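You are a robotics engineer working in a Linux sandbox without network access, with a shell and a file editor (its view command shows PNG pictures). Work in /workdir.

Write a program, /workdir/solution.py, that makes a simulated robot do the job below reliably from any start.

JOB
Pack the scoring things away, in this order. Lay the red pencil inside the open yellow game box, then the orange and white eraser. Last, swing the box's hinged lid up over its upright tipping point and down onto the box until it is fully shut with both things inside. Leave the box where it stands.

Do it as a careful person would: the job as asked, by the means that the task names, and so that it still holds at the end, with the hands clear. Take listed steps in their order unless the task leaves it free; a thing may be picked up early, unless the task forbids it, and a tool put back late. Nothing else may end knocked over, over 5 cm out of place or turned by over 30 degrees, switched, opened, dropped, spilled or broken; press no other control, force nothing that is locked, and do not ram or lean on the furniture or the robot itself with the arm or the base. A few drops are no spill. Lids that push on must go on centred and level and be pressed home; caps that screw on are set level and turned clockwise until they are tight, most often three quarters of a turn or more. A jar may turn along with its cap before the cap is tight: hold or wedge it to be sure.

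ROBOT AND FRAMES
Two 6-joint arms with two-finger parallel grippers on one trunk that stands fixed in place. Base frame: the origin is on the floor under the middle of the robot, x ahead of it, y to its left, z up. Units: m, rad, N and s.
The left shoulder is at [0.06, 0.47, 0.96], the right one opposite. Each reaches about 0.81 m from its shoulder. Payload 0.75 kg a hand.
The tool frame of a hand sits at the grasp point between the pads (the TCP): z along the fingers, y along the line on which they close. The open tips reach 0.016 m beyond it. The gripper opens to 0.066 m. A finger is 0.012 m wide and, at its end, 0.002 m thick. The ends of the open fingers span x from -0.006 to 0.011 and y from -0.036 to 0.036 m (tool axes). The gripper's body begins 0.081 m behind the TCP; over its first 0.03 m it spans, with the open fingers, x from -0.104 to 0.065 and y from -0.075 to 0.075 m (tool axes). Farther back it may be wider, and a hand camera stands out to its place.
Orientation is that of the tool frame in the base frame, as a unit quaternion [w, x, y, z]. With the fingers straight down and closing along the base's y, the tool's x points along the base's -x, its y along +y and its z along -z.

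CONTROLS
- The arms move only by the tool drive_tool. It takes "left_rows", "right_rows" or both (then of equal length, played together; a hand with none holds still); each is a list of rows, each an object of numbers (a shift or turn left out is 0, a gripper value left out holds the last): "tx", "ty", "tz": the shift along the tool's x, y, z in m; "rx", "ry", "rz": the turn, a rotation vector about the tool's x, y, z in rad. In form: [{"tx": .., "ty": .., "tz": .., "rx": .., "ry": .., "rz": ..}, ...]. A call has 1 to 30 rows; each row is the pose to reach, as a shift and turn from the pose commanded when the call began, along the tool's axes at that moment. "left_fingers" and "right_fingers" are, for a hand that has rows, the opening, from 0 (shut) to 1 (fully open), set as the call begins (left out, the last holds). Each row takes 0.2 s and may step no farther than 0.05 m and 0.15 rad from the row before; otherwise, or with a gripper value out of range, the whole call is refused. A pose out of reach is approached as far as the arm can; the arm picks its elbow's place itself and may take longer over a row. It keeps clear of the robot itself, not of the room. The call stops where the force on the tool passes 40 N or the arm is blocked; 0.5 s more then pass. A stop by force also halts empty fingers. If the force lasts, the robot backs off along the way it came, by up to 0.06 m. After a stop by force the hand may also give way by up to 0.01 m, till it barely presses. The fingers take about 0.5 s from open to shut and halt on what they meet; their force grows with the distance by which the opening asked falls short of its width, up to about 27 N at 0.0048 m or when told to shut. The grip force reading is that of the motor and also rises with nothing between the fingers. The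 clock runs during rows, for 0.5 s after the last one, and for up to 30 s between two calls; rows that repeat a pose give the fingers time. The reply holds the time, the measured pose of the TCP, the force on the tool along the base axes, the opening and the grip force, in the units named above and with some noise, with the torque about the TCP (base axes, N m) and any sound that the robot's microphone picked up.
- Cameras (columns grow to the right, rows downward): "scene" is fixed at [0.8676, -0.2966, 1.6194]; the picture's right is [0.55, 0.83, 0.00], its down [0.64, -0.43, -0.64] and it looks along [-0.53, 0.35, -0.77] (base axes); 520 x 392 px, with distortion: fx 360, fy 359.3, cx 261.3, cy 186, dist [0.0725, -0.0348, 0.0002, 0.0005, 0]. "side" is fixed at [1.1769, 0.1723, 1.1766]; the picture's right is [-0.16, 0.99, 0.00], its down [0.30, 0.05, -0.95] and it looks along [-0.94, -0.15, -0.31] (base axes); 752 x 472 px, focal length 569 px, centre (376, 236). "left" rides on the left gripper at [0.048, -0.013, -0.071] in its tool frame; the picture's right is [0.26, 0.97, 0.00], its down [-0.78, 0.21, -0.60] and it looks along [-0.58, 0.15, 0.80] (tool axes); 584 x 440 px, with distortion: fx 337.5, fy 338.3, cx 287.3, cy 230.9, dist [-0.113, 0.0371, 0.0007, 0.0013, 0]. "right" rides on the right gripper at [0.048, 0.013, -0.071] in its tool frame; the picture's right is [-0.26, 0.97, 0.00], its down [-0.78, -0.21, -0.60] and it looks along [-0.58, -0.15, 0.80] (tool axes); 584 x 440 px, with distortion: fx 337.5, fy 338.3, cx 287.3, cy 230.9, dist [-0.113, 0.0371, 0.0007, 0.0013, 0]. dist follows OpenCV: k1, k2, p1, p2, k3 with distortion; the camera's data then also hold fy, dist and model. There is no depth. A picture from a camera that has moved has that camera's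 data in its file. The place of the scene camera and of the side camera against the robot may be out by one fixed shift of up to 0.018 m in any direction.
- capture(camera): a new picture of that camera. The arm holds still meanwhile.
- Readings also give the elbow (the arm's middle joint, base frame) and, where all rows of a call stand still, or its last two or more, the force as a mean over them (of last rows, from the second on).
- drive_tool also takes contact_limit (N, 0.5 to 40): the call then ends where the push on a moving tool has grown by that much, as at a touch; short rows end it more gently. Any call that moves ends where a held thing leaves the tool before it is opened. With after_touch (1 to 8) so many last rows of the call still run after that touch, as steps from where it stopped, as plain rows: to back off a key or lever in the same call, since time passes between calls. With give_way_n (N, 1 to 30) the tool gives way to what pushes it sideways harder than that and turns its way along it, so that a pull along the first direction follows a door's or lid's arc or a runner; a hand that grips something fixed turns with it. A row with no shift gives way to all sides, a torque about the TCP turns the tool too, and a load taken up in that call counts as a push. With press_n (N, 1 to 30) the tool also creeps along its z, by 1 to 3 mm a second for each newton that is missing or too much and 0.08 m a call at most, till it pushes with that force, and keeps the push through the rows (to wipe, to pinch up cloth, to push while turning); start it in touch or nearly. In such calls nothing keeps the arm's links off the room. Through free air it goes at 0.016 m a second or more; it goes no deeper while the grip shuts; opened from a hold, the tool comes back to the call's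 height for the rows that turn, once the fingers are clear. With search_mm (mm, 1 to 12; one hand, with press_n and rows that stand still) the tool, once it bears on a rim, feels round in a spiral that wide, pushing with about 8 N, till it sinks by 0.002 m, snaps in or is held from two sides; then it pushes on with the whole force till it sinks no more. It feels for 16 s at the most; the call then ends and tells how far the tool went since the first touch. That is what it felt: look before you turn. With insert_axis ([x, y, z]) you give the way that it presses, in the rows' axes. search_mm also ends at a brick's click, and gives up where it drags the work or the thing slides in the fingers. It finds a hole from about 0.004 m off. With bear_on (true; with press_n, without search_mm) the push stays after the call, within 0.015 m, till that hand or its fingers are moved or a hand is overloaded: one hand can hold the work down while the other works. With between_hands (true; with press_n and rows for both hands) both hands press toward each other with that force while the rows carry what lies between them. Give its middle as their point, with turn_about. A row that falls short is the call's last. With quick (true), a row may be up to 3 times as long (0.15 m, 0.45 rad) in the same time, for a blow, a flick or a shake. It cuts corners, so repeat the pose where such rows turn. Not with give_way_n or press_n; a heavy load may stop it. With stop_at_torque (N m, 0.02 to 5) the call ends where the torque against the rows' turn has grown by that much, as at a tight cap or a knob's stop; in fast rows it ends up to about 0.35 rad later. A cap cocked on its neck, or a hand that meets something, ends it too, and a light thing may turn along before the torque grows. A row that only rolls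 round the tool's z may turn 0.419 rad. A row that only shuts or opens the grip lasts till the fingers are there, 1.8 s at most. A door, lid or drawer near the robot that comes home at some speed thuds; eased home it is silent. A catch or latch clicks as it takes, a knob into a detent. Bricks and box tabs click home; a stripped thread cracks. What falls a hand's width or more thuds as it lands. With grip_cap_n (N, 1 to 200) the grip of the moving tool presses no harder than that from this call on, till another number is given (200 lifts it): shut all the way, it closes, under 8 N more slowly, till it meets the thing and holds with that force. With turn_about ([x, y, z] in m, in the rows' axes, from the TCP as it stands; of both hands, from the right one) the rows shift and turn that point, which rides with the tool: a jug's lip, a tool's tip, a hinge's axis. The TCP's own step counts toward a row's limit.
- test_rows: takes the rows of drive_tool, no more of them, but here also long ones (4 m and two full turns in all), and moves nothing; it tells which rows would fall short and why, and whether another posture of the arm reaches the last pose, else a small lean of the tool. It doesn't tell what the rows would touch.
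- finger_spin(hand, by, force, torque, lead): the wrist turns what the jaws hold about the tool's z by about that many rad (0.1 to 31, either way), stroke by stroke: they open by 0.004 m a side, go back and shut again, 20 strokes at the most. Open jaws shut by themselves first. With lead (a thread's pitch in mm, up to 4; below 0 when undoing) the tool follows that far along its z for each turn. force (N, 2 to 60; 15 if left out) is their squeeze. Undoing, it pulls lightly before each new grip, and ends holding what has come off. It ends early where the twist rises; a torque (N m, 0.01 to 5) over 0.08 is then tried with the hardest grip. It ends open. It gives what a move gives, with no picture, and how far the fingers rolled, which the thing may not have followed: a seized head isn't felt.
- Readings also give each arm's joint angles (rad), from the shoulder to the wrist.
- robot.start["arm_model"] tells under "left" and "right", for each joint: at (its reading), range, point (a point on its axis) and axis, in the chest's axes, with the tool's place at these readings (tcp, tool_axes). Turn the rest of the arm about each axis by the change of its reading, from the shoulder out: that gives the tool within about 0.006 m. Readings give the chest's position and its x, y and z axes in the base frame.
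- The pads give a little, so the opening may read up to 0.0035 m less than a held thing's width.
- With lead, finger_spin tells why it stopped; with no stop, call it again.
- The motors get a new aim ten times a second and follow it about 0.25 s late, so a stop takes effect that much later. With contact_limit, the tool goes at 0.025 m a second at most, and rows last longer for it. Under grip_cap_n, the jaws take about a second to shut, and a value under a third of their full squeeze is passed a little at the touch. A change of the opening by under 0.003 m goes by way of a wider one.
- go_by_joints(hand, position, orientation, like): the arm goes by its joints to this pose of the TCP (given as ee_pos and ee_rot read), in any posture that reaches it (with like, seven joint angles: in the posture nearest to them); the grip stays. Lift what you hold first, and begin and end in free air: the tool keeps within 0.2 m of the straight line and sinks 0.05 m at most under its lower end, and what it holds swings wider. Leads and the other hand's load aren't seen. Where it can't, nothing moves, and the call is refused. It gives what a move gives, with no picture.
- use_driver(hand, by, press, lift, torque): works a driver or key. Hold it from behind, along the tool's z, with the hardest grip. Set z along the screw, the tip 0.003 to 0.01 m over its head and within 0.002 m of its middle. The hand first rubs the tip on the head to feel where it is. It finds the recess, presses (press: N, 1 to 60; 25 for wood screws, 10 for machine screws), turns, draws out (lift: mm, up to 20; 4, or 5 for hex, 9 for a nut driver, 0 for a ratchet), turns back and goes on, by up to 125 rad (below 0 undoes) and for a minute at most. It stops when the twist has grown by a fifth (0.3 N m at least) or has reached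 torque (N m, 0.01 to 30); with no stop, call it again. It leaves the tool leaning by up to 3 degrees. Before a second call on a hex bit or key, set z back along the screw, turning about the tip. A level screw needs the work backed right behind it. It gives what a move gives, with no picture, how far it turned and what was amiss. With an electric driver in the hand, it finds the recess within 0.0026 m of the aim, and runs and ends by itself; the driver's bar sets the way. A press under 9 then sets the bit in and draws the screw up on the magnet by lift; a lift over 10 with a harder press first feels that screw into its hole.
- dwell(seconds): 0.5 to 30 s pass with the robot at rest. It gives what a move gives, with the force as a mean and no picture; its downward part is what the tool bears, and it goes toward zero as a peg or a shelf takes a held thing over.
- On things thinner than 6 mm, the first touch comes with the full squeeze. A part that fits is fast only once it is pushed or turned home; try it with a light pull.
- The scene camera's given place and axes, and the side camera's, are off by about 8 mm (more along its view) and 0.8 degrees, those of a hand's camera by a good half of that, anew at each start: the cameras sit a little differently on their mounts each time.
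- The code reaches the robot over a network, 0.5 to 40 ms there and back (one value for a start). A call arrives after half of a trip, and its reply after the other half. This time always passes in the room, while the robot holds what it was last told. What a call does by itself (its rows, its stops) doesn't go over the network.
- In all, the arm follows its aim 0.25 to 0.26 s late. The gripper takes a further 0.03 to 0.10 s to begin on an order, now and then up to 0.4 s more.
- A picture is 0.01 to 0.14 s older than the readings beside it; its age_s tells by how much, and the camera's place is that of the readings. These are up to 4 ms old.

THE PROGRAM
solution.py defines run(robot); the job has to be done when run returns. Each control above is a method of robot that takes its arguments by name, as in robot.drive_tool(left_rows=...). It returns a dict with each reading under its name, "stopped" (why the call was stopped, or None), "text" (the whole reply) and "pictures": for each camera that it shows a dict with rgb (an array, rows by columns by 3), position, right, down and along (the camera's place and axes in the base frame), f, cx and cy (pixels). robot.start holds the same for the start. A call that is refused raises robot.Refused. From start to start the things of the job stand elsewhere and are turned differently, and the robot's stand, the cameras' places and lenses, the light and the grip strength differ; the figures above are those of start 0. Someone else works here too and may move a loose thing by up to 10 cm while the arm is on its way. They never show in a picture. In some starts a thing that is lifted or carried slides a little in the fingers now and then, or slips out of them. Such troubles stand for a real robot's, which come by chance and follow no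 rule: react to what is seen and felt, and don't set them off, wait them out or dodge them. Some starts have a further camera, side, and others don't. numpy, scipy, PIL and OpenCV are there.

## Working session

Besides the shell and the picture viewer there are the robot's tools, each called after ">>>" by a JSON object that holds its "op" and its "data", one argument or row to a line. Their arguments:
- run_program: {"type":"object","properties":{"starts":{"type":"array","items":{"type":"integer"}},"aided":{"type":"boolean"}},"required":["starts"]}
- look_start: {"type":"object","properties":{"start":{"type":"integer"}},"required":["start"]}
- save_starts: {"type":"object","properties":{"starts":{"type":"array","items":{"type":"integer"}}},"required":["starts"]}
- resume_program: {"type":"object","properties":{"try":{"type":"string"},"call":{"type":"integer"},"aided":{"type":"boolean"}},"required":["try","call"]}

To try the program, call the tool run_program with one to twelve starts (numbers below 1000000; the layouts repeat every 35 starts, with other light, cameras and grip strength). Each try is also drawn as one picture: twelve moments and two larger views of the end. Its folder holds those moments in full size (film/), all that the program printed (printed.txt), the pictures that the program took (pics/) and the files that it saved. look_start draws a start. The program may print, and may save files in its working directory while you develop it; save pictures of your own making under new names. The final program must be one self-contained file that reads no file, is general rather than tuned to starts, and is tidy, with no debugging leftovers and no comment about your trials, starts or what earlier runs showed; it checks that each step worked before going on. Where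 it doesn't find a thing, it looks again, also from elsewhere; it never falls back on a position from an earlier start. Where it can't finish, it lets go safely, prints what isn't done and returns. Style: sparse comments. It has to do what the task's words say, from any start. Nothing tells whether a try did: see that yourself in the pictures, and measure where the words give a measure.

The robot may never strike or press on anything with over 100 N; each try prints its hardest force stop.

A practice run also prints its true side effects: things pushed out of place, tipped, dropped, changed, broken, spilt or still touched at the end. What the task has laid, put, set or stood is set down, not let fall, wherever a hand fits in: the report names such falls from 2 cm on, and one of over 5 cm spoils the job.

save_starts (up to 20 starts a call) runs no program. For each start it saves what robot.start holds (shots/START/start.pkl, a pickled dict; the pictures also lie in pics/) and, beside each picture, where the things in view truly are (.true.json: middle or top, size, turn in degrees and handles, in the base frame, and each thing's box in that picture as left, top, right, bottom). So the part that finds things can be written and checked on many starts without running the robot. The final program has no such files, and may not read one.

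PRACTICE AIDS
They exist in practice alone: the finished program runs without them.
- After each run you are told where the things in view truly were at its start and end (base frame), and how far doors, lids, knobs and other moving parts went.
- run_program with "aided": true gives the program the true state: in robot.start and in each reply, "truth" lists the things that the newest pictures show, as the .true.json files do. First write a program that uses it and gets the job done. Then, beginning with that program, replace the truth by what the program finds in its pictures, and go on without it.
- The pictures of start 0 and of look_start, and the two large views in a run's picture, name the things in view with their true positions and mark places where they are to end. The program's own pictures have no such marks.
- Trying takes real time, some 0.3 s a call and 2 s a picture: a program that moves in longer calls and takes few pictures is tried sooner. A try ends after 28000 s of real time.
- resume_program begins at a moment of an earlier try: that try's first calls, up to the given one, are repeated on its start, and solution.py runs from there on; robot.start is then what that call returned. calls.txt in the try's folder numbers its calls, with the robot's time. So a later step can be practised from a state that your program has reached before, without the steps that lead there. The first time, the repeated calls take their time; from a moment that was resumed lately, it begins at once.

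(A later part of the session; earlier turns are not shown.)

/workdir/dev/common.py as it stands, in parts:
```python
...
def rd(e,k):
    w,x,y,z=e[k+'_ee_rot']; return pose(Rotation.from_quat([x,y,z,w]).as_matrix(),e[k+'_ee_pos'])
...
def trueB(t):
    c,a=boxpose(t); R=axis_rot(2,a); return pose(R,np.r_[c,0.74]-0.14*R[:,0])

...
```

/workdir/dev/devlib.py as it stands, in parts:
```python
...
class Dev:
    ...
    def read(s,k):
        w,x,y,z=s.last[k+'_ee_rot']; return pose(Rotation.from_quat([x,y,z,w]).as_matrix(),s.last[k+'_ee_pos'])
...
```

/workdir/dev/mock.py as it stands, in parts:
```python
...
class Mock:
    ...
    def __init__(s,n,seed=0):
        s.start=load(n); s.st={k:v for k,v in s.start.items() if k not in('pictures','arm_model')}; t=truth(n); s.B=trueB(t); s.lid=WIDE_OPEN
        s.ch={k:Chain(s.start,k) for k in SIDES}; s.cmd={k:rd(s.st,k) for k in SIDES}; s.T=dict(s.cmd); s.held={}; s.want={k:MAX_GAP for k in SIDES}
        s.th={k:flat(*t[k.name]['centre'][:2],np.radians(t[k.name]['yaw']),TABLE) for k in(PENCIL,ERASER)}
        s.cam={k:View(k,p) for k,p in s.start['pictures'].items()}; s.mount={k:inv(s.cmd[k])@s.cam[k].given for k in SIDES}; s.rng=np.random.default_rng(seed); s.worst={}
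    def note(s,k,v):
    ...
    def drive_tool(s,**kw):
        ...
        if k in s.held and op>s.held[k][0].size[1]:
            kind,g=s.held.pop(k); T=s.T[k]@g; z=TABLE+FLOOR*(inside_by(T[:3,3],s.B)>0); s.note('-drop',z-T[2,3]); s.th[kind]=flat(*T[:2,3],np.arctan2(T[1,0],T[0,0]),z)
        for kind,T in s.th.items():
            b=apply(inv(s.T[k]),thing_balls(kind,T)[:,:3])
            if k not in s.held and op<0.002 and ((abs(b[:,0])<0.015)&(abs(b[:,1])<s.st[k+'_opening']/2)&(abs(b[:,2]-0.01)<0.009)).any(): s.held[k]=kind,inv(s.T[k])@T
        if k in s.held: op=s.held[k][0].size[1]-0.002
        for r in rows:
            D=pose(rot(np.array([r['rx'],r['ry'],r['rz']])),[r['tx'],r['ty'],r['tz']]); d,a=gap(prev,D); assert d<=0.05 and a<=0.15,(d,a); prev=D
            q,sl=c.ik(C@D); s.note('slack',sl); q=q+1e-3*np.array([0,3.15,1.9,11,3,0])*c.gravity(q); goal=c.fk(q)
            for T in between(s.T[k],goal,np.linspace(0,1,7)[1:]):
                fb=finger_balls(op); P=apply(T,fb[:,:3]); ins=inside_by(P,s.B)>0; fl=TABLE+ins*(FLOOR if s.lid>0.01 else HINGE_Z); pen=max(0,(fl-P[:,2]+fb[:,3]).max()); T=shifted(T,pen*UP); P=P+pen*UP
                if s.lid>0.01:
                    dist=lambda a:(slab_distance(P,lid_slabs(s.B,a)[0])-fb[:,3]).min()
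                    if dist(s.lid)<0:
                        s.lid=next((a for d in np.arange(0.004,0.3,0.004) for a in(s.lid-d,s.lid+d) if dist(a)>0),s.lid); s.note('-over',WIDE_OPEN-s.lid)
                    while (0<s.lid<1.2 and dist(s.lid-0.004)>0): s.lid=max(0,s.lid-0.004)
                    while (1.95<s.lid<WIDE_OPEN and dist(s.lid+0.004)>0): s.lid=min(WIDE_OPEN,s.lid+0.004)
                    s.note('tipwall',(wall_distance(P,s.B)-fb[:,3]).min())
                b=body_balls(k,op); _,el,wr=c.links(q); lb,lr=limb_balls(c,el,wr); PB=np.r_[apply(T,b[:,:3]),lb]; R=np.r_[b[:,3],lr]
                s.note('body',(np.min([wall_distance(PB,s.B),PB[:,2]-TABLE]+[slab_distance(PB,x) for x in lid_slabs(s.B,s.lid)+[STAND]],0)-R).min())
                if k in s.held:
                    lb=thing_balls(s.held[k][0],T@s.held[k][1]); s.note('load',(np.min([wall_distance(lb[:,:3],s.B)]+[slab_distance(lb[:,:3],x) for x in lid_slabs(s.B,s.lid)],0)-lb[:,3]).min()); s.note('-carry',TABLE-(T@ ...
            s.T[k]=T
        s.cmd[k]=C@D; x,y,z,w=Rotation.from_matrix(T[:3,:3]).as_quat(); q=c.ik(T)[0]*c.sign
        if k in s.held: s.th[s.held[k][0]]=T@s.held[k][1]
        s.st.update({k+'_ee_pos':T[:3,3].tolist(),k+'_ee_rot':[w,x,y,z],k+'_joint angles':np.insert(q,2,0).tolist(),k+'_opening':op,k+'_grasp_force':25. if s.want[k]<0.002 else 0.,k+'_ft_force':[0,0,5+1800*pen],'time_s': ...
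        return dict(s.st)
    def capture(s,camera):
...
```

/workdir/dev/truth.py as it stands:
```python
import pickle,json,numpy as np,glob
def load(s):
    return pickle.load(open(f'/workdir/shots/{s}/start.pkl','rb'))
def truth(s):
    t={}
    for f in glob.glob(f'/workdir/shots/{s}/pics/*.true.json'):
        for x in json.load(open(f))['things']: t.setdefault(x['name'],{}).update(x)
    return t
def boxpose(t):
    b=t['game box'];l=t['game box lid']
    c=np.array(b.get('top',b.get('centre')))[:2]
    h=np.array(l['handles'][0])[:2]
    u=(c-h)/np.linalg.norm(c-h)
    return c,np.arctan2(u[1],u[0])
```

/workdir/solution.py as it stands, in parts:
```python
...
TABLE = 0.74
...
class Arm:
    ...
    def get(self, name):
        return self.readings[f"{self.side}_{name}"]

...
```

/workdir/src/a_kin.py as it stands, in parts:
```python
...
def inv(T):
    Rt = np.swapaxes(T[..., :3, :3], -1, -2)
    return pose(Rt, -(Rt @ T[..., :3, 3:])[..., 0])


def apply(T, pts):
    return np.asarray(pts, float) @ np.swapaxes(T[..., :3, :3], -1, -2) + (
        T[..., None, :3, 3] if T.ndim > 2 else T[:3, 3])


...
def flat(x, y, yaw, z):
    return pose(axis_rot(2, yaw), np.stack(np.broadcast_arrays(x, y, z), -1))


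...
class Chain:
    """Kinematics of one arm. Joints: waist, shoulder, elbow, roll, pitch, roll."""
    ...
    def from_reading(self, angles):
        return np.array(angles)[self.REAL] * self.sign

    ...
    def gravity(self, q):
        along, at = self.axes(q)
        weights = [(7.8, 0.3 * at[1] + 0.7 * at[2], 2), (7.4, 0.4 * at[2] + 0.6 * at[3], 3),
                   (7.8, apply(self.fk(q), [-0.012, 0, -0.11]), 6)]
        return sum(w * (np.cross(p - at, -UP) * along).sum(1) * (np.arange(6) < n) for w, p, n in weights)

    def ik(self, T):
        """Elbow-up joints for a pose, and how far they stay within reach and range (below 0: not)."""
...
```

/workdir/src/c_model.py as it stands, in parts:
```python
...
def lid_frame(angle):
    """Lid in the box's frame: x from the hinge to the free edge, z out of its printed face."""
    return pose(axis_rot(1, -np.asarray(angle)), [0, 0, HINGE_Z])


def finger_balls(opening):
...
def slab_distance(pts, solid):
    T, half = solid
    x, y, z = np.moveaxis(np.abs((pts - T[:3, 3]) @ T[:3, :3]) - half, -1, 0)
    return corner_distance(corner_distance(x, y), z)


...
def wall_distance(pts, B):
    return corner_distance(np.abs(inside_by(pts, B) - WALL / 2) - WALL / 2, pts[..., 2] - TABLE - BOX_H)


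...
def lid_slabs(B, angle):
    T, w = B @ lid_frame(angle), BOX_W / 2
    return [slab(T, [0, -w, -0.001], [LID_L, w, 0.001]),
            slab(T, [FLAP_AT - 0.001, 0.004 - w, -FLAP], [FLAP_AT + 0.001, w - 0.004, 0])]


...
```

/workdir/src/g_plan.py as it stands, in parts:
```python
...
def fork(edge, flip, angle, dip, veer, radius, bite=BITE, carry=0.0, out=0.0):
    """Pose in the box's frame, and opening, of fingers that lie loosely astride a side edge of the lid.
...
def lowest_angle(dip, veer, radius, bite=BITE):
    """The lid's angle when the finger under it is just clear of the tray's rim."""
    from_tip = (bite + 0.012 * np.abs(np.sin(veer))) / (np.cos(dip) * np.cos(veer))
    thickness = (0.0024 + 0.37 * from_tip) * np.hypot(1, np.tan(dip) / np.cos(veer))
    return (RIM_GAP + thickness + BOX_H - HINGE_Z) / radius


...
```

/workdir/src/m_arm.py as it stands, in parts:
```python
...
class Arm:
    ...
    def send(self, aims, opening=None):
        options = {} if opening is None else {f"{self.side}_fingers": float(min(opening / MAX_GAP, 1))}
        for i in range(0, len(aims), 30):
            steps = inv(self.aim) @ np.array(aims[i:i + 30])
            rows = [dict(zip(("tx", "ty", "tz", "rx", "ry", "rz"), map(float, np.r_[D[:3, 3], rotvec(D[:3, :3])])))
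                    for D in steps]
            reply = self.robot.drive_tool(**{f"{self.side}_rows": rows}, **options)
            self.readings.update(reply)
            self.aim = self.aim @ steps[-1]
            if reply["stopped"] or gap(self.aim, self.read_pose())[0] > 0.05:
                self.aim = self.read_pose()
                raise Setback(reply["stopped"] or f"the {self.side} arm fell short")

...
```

```bash
cd /workdir; python3 - <<'E'
exec(open('dev/common.py').read())
np.set_printoptions(precision=2,suppress=True,linewidth=200)
D=pickle.load(open('/tmp/mock0/log.pkl','rb')); c=Chain(load(0),'right')
for m in D['moves']:
    if 62<m['n']<73: print(m['n'],m['who'],m['rows'],c.from_reading(m['r']['right_joint angles']),c.ik(m['aim']),m['r']['right_opening'],np.array(m['r']['right_ee_pos']))
E
```

```text
63 ['g', 'swing', 'fingers', 'send'] 1 [ 0.82 -0.48  1.68  0.17  1.39  2.59] (array([ 0.82, -0.5 ,  1.67,  0.18,  1.39,  2.59]), np.float64(0.46045878805218887)) 0.04865091028506513 [ 0.24 -0.23  1.2 ]
64 ['swing', 'go', 'follow', 'send'] 27 [ 0.5   0.03  2.68  1.48  1.22 -0.41] (array([ 0.82, -0.5 ,  1.67,  0.18,  1.39,  2.59]), np.float64(0.46038620045022505)) 0.04865091028506513 [ 0.15 -0.21  0.92]
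66 ['g', 'swing', 'follow', 'send'] 3 [ 0.49  0.01  2.67  1.47  1.23 -0.41] (array([ 0.5 ,  0.01,  2.68,  1.49,  1.22, -0.41]), np.float64(0.4311007552298154)) 0.04865091028506513 [ 0.16 -0.21  0.92]
67 ['g', 'swing', 'follow', 'send'] 13 [ 0.82  0.18  2.62  1.82  1.1  -0.53] (array([ 0.5 , -0.01,  2.66,  1.48,  1.23, -0.42]), np.float64(0.44553512973836273)) 0.04865091028506513 [ 0.13 -0.14  0.89]
68 ['g', 'swing', 'follow', 'send'] 18 [ 0.57 -0.    2.47  1.65  1.06  0.21] (array([ 0.84,  0.17,  2.61,  1.85,  1.11, -0.54]), np.float64(0.4943928568744531)) 0.03664623755015788 [ 0.23 -0.15  0.96]
69 ['g', 'swing', 'follow', 'send'] 16 [0.38 0.18 2.12 1.42 1.2  0.96] (array([ 0.61, -0.02,  2.48,  1.74,  1.04,  0.21]), np.float64(0.6250828617535413)) 0.02842325446731785 [ 0.34 -0.16  0.97]
70 ['g', 'swing', 'follow', 'send'] 16 [0.35 0.33 1.91 1.36 0.97 1.72] (array([0.47, 0.14, 2.18, 1.61, 1.1 , 0.99]), np.float64(0.9233808065371423)) 0.02502964893153591 [ 0.44 -0.16  0.94]
71 ['g', 'swing', 'follow', 'send'] 15 [0.33 0.59 1.65 1.2  0.92 2.36] (array([0.5 , 0.25, 2.12, 2.08, 0.81, 1.84]), np.float64(0.6613940110062265)) 0.03780222592402483 [ 0.5  -0.16  0.87]
```

```bash
cd /workdir; python3 - <<'E'
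p='src/m_arm.py'; s=open(p).read()
s=s.replace('''        for i in range(0, len(aims), 30):
            steps = inv(self.aim) @ np.array(aims[i:i + 30])
''','''        for batch in (aims[i:i + 30] for i in range(0, len(aims), 30)):
''').replace("for D in steps]","for D in inv(self.aim) @ np.array(batch)]").replace("self.aim = self.aim @ steps[-1]","self.aim = batch[-1]")
open(p,'w').write(s)
E
cat > dev/mk.sh <<'E'
#!/bin/bash
export OMP_NUM_THREADS=1 OPENBLAS_NUM_THREADS=1
cd /workdir; printf '%s\n' "$@" | xargs -P2 -I{} sh -c 'python3 dev/mock.py {} > /tmp/mock_{}.txt 2>&1'
for s in "$@"; do grep -E '^(RESULT|END|Not|lid:|pencil:|eraser:|The|Trace|[A-Za-z]*Error)' /tmp/mock_$s.txt | cut -c1-250; done
E
chmod +x dev/mk.sh; time dev/mk.sh 0 7 13 14 29 33
```

```text
END t 157.80000000000007 calls 87 pics 17 cpu 26
RESULT 0 lid 0.6 {'pencil': 0.042, 'eraser': 0.048} {'slack': 0.137, 'tipwall': -0.0034, 'body': 0.0204, 'load': 0.0011, '-carry': -0.0578, '-drop': -0.0021, '-over': 0.008}
Not done: the lid (the lid is not shut).
END t 414.3000000000003 calls 195 pics 44 cpu 70
RESULT 7 lid 150.0 {'pencil': 0.038, 'eraser': 0.049} {'slack': 0.1635, 'tipwall': 0.002, 'body': 0.0052, 'load': 0.0008, '-carry': -0.0551, '-drop': -0.0003, '-over': -0.012}
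END t 283.69999999999993 calls 151 pics 32 cpu 48
RESULT 13 lid 0.6 {'pencil': 0.032, 'eraser': 0.063} {'slack': 0.1716, 'tipwall': -0.0034, 'body': 0.0115, '-over': -0.008, 'load': 0.0058, '-carry': -0.097, '-drop': -0.0038}
pencil: the right arm has no free path
pencil: the right arm has no free path
pencil: the right arm has no free path
pencil: the right arm has no free path
pencil: the right arm has no free path
pencil: the right arm has no free path
pencil: the right arm has no free path
pencil: the right arm has no free path
pencil: the right arm has no free path
pencil: the right arm has no free path
pencil: the right arm has no free path
Not done: the pencil, the eraser, the lid (the pencil is not in the box).
END t 608.099999999996 calls 486 pics 53 cpu 87
RESULT 14 lid 101.0 {'pencil': -0.24, 'eraser': -0.102} {'slack': 0.1963, 'tipwall': 0.1081, 'body': 0.0264, '-over': 0.008, 'load': 0.0541, '-carry': -0.0415, '-drop': -0.0012}
Not done: the lid (the lid is not shut).
END t 317.8 calls 142 pics 32 cpu 51
RESULT 29 lid 150.0 {'pencil': 0.028, 'eraser': 0.043} {'slack': 0.1335, 'tipwall': 0.0031, 'body': 0.0069, 'load': 0.0019, '-carry': -0.0573, '-drop': -0.0006, '-over': -0.012}
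eraser: the left arm has no free path
eraser: the left arm has no free path
eraser: the left arm has no free path
eraser: the left arm has no free path
END t 426.79999999999967 calls 265 pics 35 cpu 70
RESULT 33 lid 0.6 {'pencil': 0.037, 'eraser': 0.044} {'slack': 0.1566, 'tipwall': -0.0043, 'body': 0.0129, 'load': -0.0052, '-carry': -0.1161, '-drop': -0.0041, '-over': 0.004}
real	3m17.215s
user	5m50.433s
sys	0m2.232s
```

```bash
cd /workdir; grep -v -E 'believed|touch_down' /tmp/mock_7.txt | cut -c1-200 | tail -75; echo; grep -v -E 'believed|touch_down' /tmp/mock_14.txt | cut -c1-200 | head -45 | tail -30
```

```text
#37 t52 choose [eraser, (0.326 0.261 0.740 0)] -> [1.7453, left, grasp(c0.22 pitch -0 open 0.050)] 
#37 t52 best_swing [1.7453] -> [left, swing(c0.79 e-1 f-1 [[2.62, 0.49, 0.0, 0.2], [1.75, 0.49, 0.24, 0.2]])] 
#40 t60 observe [left] -> fit(189 0.87 n339)  box 0.369 0.142 302.3 lid 150.2 c010
#40 t60 best_swing [1.7453] -> [left, swing(c0.79 e-1 f-1 [[2.62, 0.49, 0.0, 0.2], [1.75, 0.49, 0.24, 0.2]])] 
#44 t69 observe [left] -> fit(120 0.80 n247)  box 0.370 0.142 302.3 lid 150.2 c011
#52 t84 find_lid [[scene, side]] -> True  box 0.370 0.142 302.0 lid 100.5 c013
#52 t84 swing [1.7453] -> None 
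#54 t86 observe [left] -> fit(37 0.82 n74)  box 0.369 0.141 302.1 lid 100.5 c014
#54 t86 locate [eraser] -> (0.317 0.263 0.740 180) 
#54 t86 choose [eraser, (0.317 0.263 0.740 180)] -> [1.7541, left, grasp(c0.21 pitch -0 open 0.050)] 
#58 t94 observe [left] -> None  box 0.369 0.141 302.1 lid 100.5 c015
#58 t94 sightings [left, eraser, [0.317, 0.262, 0.74], [0.1700, 0.1700]] -> [(0.314 0.266 0.740 0) s0.92 v1.00] 
#64 t101 settle [left, 0.7400] -> 0.0016 
#66 t104 pick [left, eraser, (0.317 0.263 0.740 180), grasp(c0.21 pitch -0 open 0.050)] -> (0.002 0.000 0.016 180) 
#66 t104 place [eraser, (0.002 0.000 0.016 180), [-0.679, 0.288, 2.198, 0.003, 0.648, 2.458]] -> place(cinf None) 
#66 t104 aside [eraser, (0.002 0.000 0.016 180), [0.317, 0.262, 0.74], [-0.679, 0.288, 2.198, 0.003, 0.648, 2.458]] -> place(c2.92 (0.437 0.382 0.740 60)) 
#75 t124 lay [left, eraser, (0.317 0.263 0.740 180), (0.002 0.000 0.016 180)] -> False 
#77 t126 observe [left] -> None  box 0.368 0.141 302.1 lid 100.5 c016
#77 t126 locate [eraser] -> (0.420 0.380 0.740 -122) 
#77 t126 choose [eraser, (0.420 0.380 0.740 -122)] -> [2.6180, left, grasp(c1.30 pitch 10 open 0.050)] 
#77 t126 best_swing [2.6180] -> [left, swing(c0.76 e-1 f-1 [[1.75, 0.49, 0.24, 0.2], [2.62, 0.49, 0.0, 0.2]])] 
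#79 t130 observe [left] -> fit(144 0.80 n290)  box 0.369 0.141 302.1 lid 100.5 c017
#79 t130 best_swing [2.6180] -> [left, swing(c0.76 e-1 f-1 [[1.75, 0.49, 0.24, 0.2], [2.62, 0.49, 0.0, 0.2]])] 
#83 t139 observe [left] -> fit(79 0.79 n163)  box 0.370 0.141 302.1 lid 100.4 c018
#91 t153 find_lid [[scene, side]] -> True  box 0.369 0.141 302.3 lid 151.0 c020
#91 t153 swing [2.6180] -> None 
#93 t158 observe [left] -> fit(28 0.82 n55)  box 0.369 0.140 302.3 lid 151.0 c021
#93 t158 locate [eraser] -> (0.416 0.377 0.740 60) 
#93 t158 choose [eraser, (0.416 0.377 0.740 60)] -> [2.6362, left, grasp(c1.36 pitch 10 open 0.050)] 
#96 t165 observe [left] -> None  box 0.369 0.140 302.3 lid 151.0 c022
#96 t165 sightings [left, eraser, [0.416, 0.376, 0.74], [0.1700, 0.1700]] -> [(0.421 0.381 0.740 60) s0.93 v0.97] 
#102 t172 settle [left, 0.7400] -> 0.0008 
#104 t175 pick [left, eraser, (0.416 0.377 0.740 60), grasp(c1.36 pitch 10 open 0.050)] -> (0.002 0.000 0.017 -180) 
#104 t175 place [eraser, (0.002 0.000 0.017 -180), [-0.145, 0.424, 1.955, -0.206, 0.827, -1.045]] -> place(c0.96 (0.436 0.075 0.744 107)) 
#112 t189 lay [left, eraser, (0.416 0.377 0.740 60), (0.002 0.000 0.017 -180)] -> True 
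#114 t192 observe [left] -> fit(107 0.84 n202)  box 0.370 0.140 302.3 lid 151.1 c023
#114 t192 locate [eraser] -> (0.439 0.084 0.744 106) 
#114 t192 best_swing [0] -> [right, swing(c0.93 e-1 f-1 [[2.62, 0.49, -0.49, 0.2], [0.11, 0.63, 0.49, 0.24]])] 
#114 t192 best_swing [0] -> [right, swing(c0.93 e-1 f-1 [[2.62, 0.49, -0.49, 0.2], [0.11, 0.63, 0.49, 0.24]])] 
#117 t201 observe [right] -> fit(137 0.88 n240)  box 0.371 0.140 302.4 lid 151.1 c024
#117 t201 best_swing [0] -> [right, swing(c0.93 e-1 f-1 [[2.62, 0.49, -0.49, 0.2], [0.11, 0.63, 0.49, 0.24]])] 
#120 t208 observe [right] -> fit(34 0.73 n79)  box 0.371 0.139 302.4 lid 151.1 c025
#130 t238 find_lid [[scene, side]] -> True  box 0.370 0.140 302.4 lid 150.4 c027
#130 t238 swing [0] -> None 
#130 t238 best_swing [0] -> [right, swing(c0.93 e-1 f-1 [[2.62, 0.49, -0.49, 0.2], [0.11, 0.63, 0.49, 0.24]])] 
#130 t238 best_swing [0] -> [right, swing(c0.93 e-1 f-1 [[2.62, 0.49, -0.49, 0.2], [0.11, 0.63, 0.49, 0.24]])] 
#132 t241 observe [right] -> fit(113 0.79 n232)  box 0.370 0.139 302.4 lid 150.5 c028
#132 t241 best_swing [0] -> [right, swing(c0.93 e-1 f-1 [[2.62, 0.49, -0.49, 0.2], [0.11, 0.63, 0.49, 0.24]])] 
#135 t248 observe [right] -> fit(34 0.74 n79)  box 0.370 0.139 302.4 lid 150.5 c029
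#145 t277 find_lid [[scene, side]] -> True  box 0.370 0.139 302.4 lid 150.4 c031
#145 t277 swing [0] -> None 
#145 t277 best_swing [0] -> [right, swing(c0.93 e-1 f-1 [[2.62, 0.49, -0.49, 0.2], [0.11, 0.63, 0.49, 0.24]])] 
#145 t277 best_swing [0] -> [right, swing(c0.93 e-1 f-1 [[2.62, 0.49, -0.49, 0.2], [0.11, 0.63, 0.49, 0.24]])] 
#148 t285 observe [right] -> fit(169 0.80 n342)  box 0.371 0.139 302.5 lid 150.4 c032
#148 t285 best_swing [0] -> [right, swing(c0.93 e-1 f-1 [[2.62, 0.49, -0.49, 0.2], [0.11, 0.63, 0.49, 0.24]])] 
#153 t300 observe [right] -> fit(49 0.79 n101)  box 0.371 0.139 302.5 lid 150.4 c033
#163 t330 find_lid [[scene, side]] -> True  box 0.371 0.139 302.4 lid 150.4 c035
#163 t330 swing [0] -> None 
#163 t330 best_swing [0] -> [right, swing(c0.93 e-1 f-1 [[2.62, 0.49, -0.49, 0.2], [0.11, 0.63, 0.49, 0.24]])] 
#163 t330 best_swing [0] -> [right, swing(c0.93 e-1 f-1 [[2.62, 0.49, -0.49, 0.2], [0.11, 0.63, 0.49, 0.24]])] 
#165 t333 observe [right] -> fit(164 0.81 n326)  box 0.372 0.140 302.6 lid 150.2 c036
#165 t333 best_swing [0] -> [right, swing(c0.93 e-1 f-1 [[2.62, 0.49, -0.49, 0.2], [0.11, 0.63, 0.49, 0.24]])] 
#168 t339 observe [right] -> fit(33 0.74 n76)  box 0.371 0.139 302.6 lid 150.2 c037
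#178 t369 find_lid [[scene, side]] -> True  box 0.371 0.139 302.5 lid 150.4 c039
#178 t369 swing [0] -> None 
#178 t369 best_swing [0] -> [right, swing(c0.93 e-1 f-1 [[2.62, 0.49, -0.49, 0.2], [0.11, 0.63, 0.49, 0.24]])] 
#178 t369 best_swing [0] -> [right, swing(c0.93 e-1 f-1 [[2.62, 0.49, -0.49, 0.2], [0.11, 0.63, 0.49, 0.24]])] 
#180 t371 observe [right] -> fit(155 0.83 n292)  box 0.371 0.139 302.5 lid 150.5 c040
#180 t371 best_swing [0] -> [right, swing(c0.93 e-1 f-1 [[2.62, 0.49, -0.49, 0.2], [0.11, 0.63, 0.49, 0.24]])] 
#184 t379 observe [right] -> fit(44 0.78 n92)  box 0.371 0.139 302.5 lid 150.5 c041
#194 t409 find_lid [[scene, side]] -> True  box 0.371 0.139 302.5 lid 150.4 c043
#194 t409 swing [0] -> None 
Not done: the lid (the lid is not shut).
END t 414.3000000000003 calls 195 pics 44 cpu 70
RESULT 7 lid 150.0 {'pencil': 0.038, 'eraser': 0.049} {'slack': 0.1635, 'tipwall': 0.002, 'body': 0.0052, 'load': 0.0008, '-carry': -0.0551, '-drop': -0.0003, '-over': -0.012}

#28 t55 observe [right] -> None  box 0.367 -0.072 93.2 lid 101.2 c010
#28 t55 sightings [right, pencil, [0.456, -0.224, 0.74], [0.1700, 0.1700]] -> [(0.458 -0.224 0.740 130) s0.75 v0.77] 
#34 t61 settle [right, 0.7400] -> 0.0000 
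#36 t64 pick [right, pencil, (0.457 -0.224 0.740 132), grasp(c2.14 pitch -10 open 0.036)] -> (0.002 0.000 0.017 180) 
#36 t64 place [pencil, (0.002 0.000 0.017 180), [0.629, 0.618, 1.585, -0.221, 0.928, 1.627]] -> place(c1.78 (0.337 0.067 0.744 78)) 
pencil: the right arm has no free path
#62 t89 observe [right] -> fit(30 0.73 n71)  box 0.368 -0.072 93.2 lid 101.2 c011
#65 t93 observe [scene] -> fit(175 0.83 n331)  box 0.368 -0.072 93.2 lid 101.1 c013
#65 t93 observe [side] -> fit(198 0.83 n376)  box 0.368 -0.072 93.2 lid 101.2 c013
#67 t96 observe [right] -> fit(23 0.72 n57)  box 0.367 -0.072 93.2 lid 101.2 c014
#67 t96 locate [pencil] -> (0.465 -0.217 0.740 130) 
#67 t96 choose [pencil, (0.465 -0.217 0.740 130)] -> [1.7660, right, grasp(c2.13 pitch -10 open 0.036)] 
#70 t101 observe [right] -> fit(24 0.64 n73)  box 0.368 -0.072 93.2 lid 101.2 c015
#70 t101 sightings [right, pencil, [0.465, -0.218, 0.74], [0.1700, 0.1700]] -> [(0.464 -0.216 0.740 130) s0.79 v0.79] 
#76 t107 settle [right, 0.7400] -> 0.0001 
#78 t110 pick [right, pencil, (0.465 -0.217 0.740 130), grasp(c2.13 pitch -10 open 0.036)] -> (0.002 0.000 0.017 180) 
#78 t110 place [pencil, (0.002 0.000 0.017 180), [0.482, 0.671, 1.479, 0.189, 1.027, -1.893]] -> place(c1.82 (0.338 0.067 0.744 78)) 
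pencil: the right arm has no free path
#105 t140 observe [right] -> fit(11 0.73 n26)  box 0.368 -0.072 93.2 lid 101.2 c016
#108 t144 observe [scene] -> fit(175 0.83 n331)  box 0.368 -0.072 93.2 lid 101.1 c018
#108 t144 observe [side] -> fit(200 0.83 n376)  box 0.368 -0.072 93.2 lid 101.2 c018
#110 t149 observe [right] -> fit(28 0.73 n67)  box 0.368 -0.072 93.2 lid 101.2 c019
#110 t149 locate [pencil] -> (0.477 -0.216 0.740 130) 
#110 t149 choose [pencil, (0.477 -0.216 0.740 130)] -> [1.7658, right, grasp(c2.22 pitch -10 open 0.036)] 
#114 t160 observe [right] -> fit(25 0.64 n76)  box 0.368 -0.072 93.2 lid 101.2 c020
#114 t160 sightings [right, pencil, [0.478, -0.216, 0.74], [0.1700, 0.1700]] -> [(0.473 -0.211 0.740 130) s0.79 v0.83] 
#120 t166 settle [right, 0.7400] -> 0.0000 
#122 t169 pick [right, pencil, (0.477 -0.216 0.740 130), grasp(c2.22 pitch -10 open 0.036)] -> (0.002 0.000 0.017 180) 
#122 t169 place [pencil, (0.002 0.000 0.017 180), [0.474, 0.703, 1.417, 0.185, 1.058, -1.895]] -> place(c1.80 (0.338 0.066 0.744 78)) 
pencil: the right arm has no free path
```

```bash
cd /workdir; cat > dev/q4.py <<'E'
exec(open('/workdir/dev/common.py').read())
np.set_printoptions(precision=1,suppress=True,linewidth=220)
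B=flat(0,0,0,TABLE)
def fingers(T,op):
    b=finger_balls(op); return apply(B@T,b[:,:3]),b[:,3],b[:,1]>0
for dip,veer in((20,0),(36,0),(44,0),(36,28),(36,-28),(28,42),(20,-42)):
    d,v=np.radians([dip,veer]); r=0.24
    bite=np.r_[np.linspace(BITE,0,5),0,0]; T,op=fork(1,1,lowest_angle(d,v,r,bite),d+0*bite,v+0*bite,r+0*bite,bite=bite,carry=1,out=np.r_[np.zeros(5),.3,.6])
    o=[]
    for t in T:
        P,R,_=fingers(t,op.max()); o.append((wall_distance(P,B)-R).min()*1e3)
    print(dip,veer,'op %.3f'%op.max(),'lowest %.1f'%np.degrees(lowest_angle(d,v,r)),'wall',np.array(o))
    for a in(150,120,90,60,30):
        a=np.radians(a); T,op=fork(1,1,a,d,v,r); P,R,up=fingers(T,op); L=apply(inv(B@lid_frame(a)),P)
        print('     ',round(np.degrees(a)),'op %.3f'%op,'depth',np.array([(0.1-L[m,1]).max()*1e3 for m in(up,~up)]),'gap',np.array([(slab_distance(P,lid_slabs(B,a)[0])-R)[m].min()*1e3 for m in(up,~up)]))
E
python3 dev/q4.py
```

```text
20 0 op 0.027 lowest 3.9 wall [ 8.   7.5  7.5  7.4  7.2 14.2 22.8]
      150 op 0.026 depth [28.4 19.7] gap [ 8.3 10. ]
      120 op 0.022 depth [24.5 20. ] gap [ 8.2 10.4]
      90 op 0.018 depth [20.3 20.3] gap [8.1 8.1]
      60 op 0.022 depth [20.  24.5] gap [10.4  8.2]
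      30 op 0.026 depth [19.7 28.4] gap [10.   8.3]
36 0 op 0.041 lowest 4.7 wall [ 8.5  8.6  7.7  7.1  8.1 22.8 38.8]
      150 op 0.037 depth [40.8 19.6] gap [8.3 9.8]
      120 op 0.027 depth [30.4 20.1] gap [8.2 9.9]
      90 op 0.018 depth [20.7 20.7] gap [8.1 8.1]
      60 op 0.027 depth [20.1 30.4] gap [9.9 8.2]
      30 op 0.037 depth [19.6 40.8] gap [9.8 8.3]
44 0 op 0.053 lowest 5.6 wall [ 9.2  8.7  8.1  7.3  8.7 31.1 54.7]
      150 op 0.046 depth [51.1 19.6] gap [8.2 9.7]
      120 op 0.031 depth [34.9 20.1] gap [8.1 9.8]
      90 op 0.018 depth [20.8 20.8] gap [8.1 8.1]
      60 op 0.031 depth [20.1 34.9] gap [9.8 8.1]
      30 op 0.046 depth [19.6 51.1] gap [9.7 8.2]
36 28 op 0.048 lowest 6.2 wall [11.  10.3  9.9  9.4 10.1 27.3 46.4]
      150 op 0.030 depth [33.6 20.1] gap [8.1 9.8]
      120 op 0.019 depth [20.8 21.8] gap [8.9 8.1]
      90 op 0.033 depth [20.  36.9] gap [9.8 8.1]
      60 op 0.048 depth [19.5 53.1] gap [9.5 8.2]
      30 op 0.054 depth [19.4 59.1] gap [9.2 8.3]
36 -28 op 0.044 lowest 6.2 wall [13.7 12.9 11.9 11.2 11.9 28.1 46. ]
      150 op 0.054 depth [59.1 19.4] gap [8.3 9.2]
      120 op 0.048 depth [53.1 19.5] gap [8.2 9.5]
      90 op 0.033 depth [36.9 20. ] gap [8.1 9.8]
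      60 op 0.019 depth [21.8 20.8] gap [8.1 8.9]
      30 op 0.030 depth [20.1 33.6] gap [9.8 8.1]
28 42 op 0.045 lowest 6.7 wall [10.6 10.9 10.8 10.6 10.5 24.4 40.6]
      150 op 0.022 depth [24.8 20.7] gap [ 8.1 10.3]
      120 op 0.029 depth [20.3 32.8] gap [10.   8.1]
      90 op 0.050 depth [19.6 54.8] gap [9.3 8.1]
      60 op 0.063 depth [19.3 69.1] gap [9.2 8.3]
      30 op 0.059 depth [20.3 65.7] gap [9.2 7.3]
20 -42 op 0.030 lowest 5.9 wall [14.  13.3 12.8 12.3 11.9 19.4 29. ]
      150 op 0.048 depth [54.5 20.8] gap [7.1 9.4]
      120 op 0.057 depth [61.9 19.3] gap [8.3 9.3]
      90 op 0.050 depth [54.7 19.5] gap [8.2 9.3]
      60 op 0.033 depth [37. 20.] gap [8.1 9.8]
      30 op 0.019 depth [21.4 20.8] gap [8.1 8.5]
```

```bash
cd /workdir; python3 - <<'E'
p='dev/mock.py'; s=open(p).read()
s=s.replace("q=q+1e-3*np.array([0,3.15,1.9,11,3,0])*c.gravity(q); goal","g=c.gravity(q); q=q+1e-3*np.array([0,3.15,1.9,11,3,0])*g; fr=1e-3*(np.array([2.6,7,8,3,3.6,3.6])+np.array([0,1.65,0,0,0,0])*g); q=s.q[k]=np.clip(s.q.get(k,q),q-fr,q+fr); goal")
s=s.replace("s.worst={}","s.worst={}; s.q={}")
s=s.replace("'stopped':None,'text':''})\n        return dict","'stopped':None,'text':'','lid':s.lid})\n        return dict")
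open(p,'w').write(s)
E
dev/mk.sh 29 0; python3 - <<'E'
exec(open('dev/common.py').read())
np.set_printoptions(precision=3,suppress=True,linewidth=200)
D=pickle.load(open('/tmp/mock29/log.pkl','rb')); B=trueB(truth(29))
for m in [m for m in D['moves'] if 'swing' in m['who']][:14]:
    k=m['side']; T=rd(m['r'],k); op=m['r'][k+'_opening']; print(m['n'],m['who'],m['rows'],'lid %.1f'%np.degrees(m['r']['lid']),apply(inv(B@lid_frame(m['r']['lid']))@T,[[0,op/2,.016],[0,-op/2,.016]]).ravel())
E
```

```text
END t 190.30000000000004 calls 108 pics 17 cpu 27
RESULT 29 lid 0.0 {'pencil': 0.034, 'eraser': 0.051} {'slack': 0.1127, 'tipwall': 0.0049, 'body': 0.0147, 'load': 0.0089, '-carry': -0.063, '-drop': -0.0008, '-over': 0.004}
END t 165.2000000000001 calls 103 pics 17 cpu 27
RESULT 0 lid 0.0 {'pencil': 0.049, 'eraser': 0.052} {'slack': 0.1138, 'tipwall': 0.0005, 'body': 0.0229, 'load': 0.0054, '-carry': -0.0525, '-drop': -0.0002, '-over': 0.004}
77 ['g', 'swing', 'fingers', 'send'] 1 lid 150.0 [ 0.319  0.177 -0.1    0.329  0.133 -0.117]
78 ['swing', 'go', 'follow', 'send'] 30 lid 150.0 [ 0.239  0.075 -0.124  0.242  0.095 -0.082]
79 ['swing', 'go', 'follow', 'send'] 30 lid 150.0 [ 0.214  0.13  -0.016  0.2    0.109 -0.056]
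80 ['swing', 'go', 'follow', 'send'] 4 lid 150.0 [ 0.201  0.143 -0.004  0.201  0.118 -0.045]
82 ['g', 'swing', 'follow', 'send'] 3 lid 150.0 [ 0.201  0.144 -0.004  0.201  0.119 -0.045]
83 ['g', 'swing', 'follow', 'send'] 10 lid 150.0 [ 0.198  0.085  0.031  0.198  0.06  -0.009]
84 ['g', 'swing', 'follow', 'send'] 13 lid 124.3 [ 0.198  0.081  0.004  0.195  0.075 -0.031]
85 ['g', 'swing', 'follow', 'send'] 15 lid 90.6 [ 0.195  0.073  0.002  0.194  0.079 -0.022]
86 ['g', 'swing', 'follow', 'send'] 18 lid 54.2 [ 0.195  0.068  0.018  0.197  0.079 -0.009]
87 ['g', 'swing', 'follow', 'send'] 17 lid 22.3 [ 0.196  0.061  0.019  0.198  0.08  -0.012]
88 ['g', 'swing', 'follow', 'send'] 10 lid 4.5 [ 0.238  0.048  0.02   0.239  0.08  -0.016]
89 ['g', 'swing', 'follow', 'send'] 21 lid 0.0 [0.221 0.1   0.068 0.223 0.131 0.031]
```

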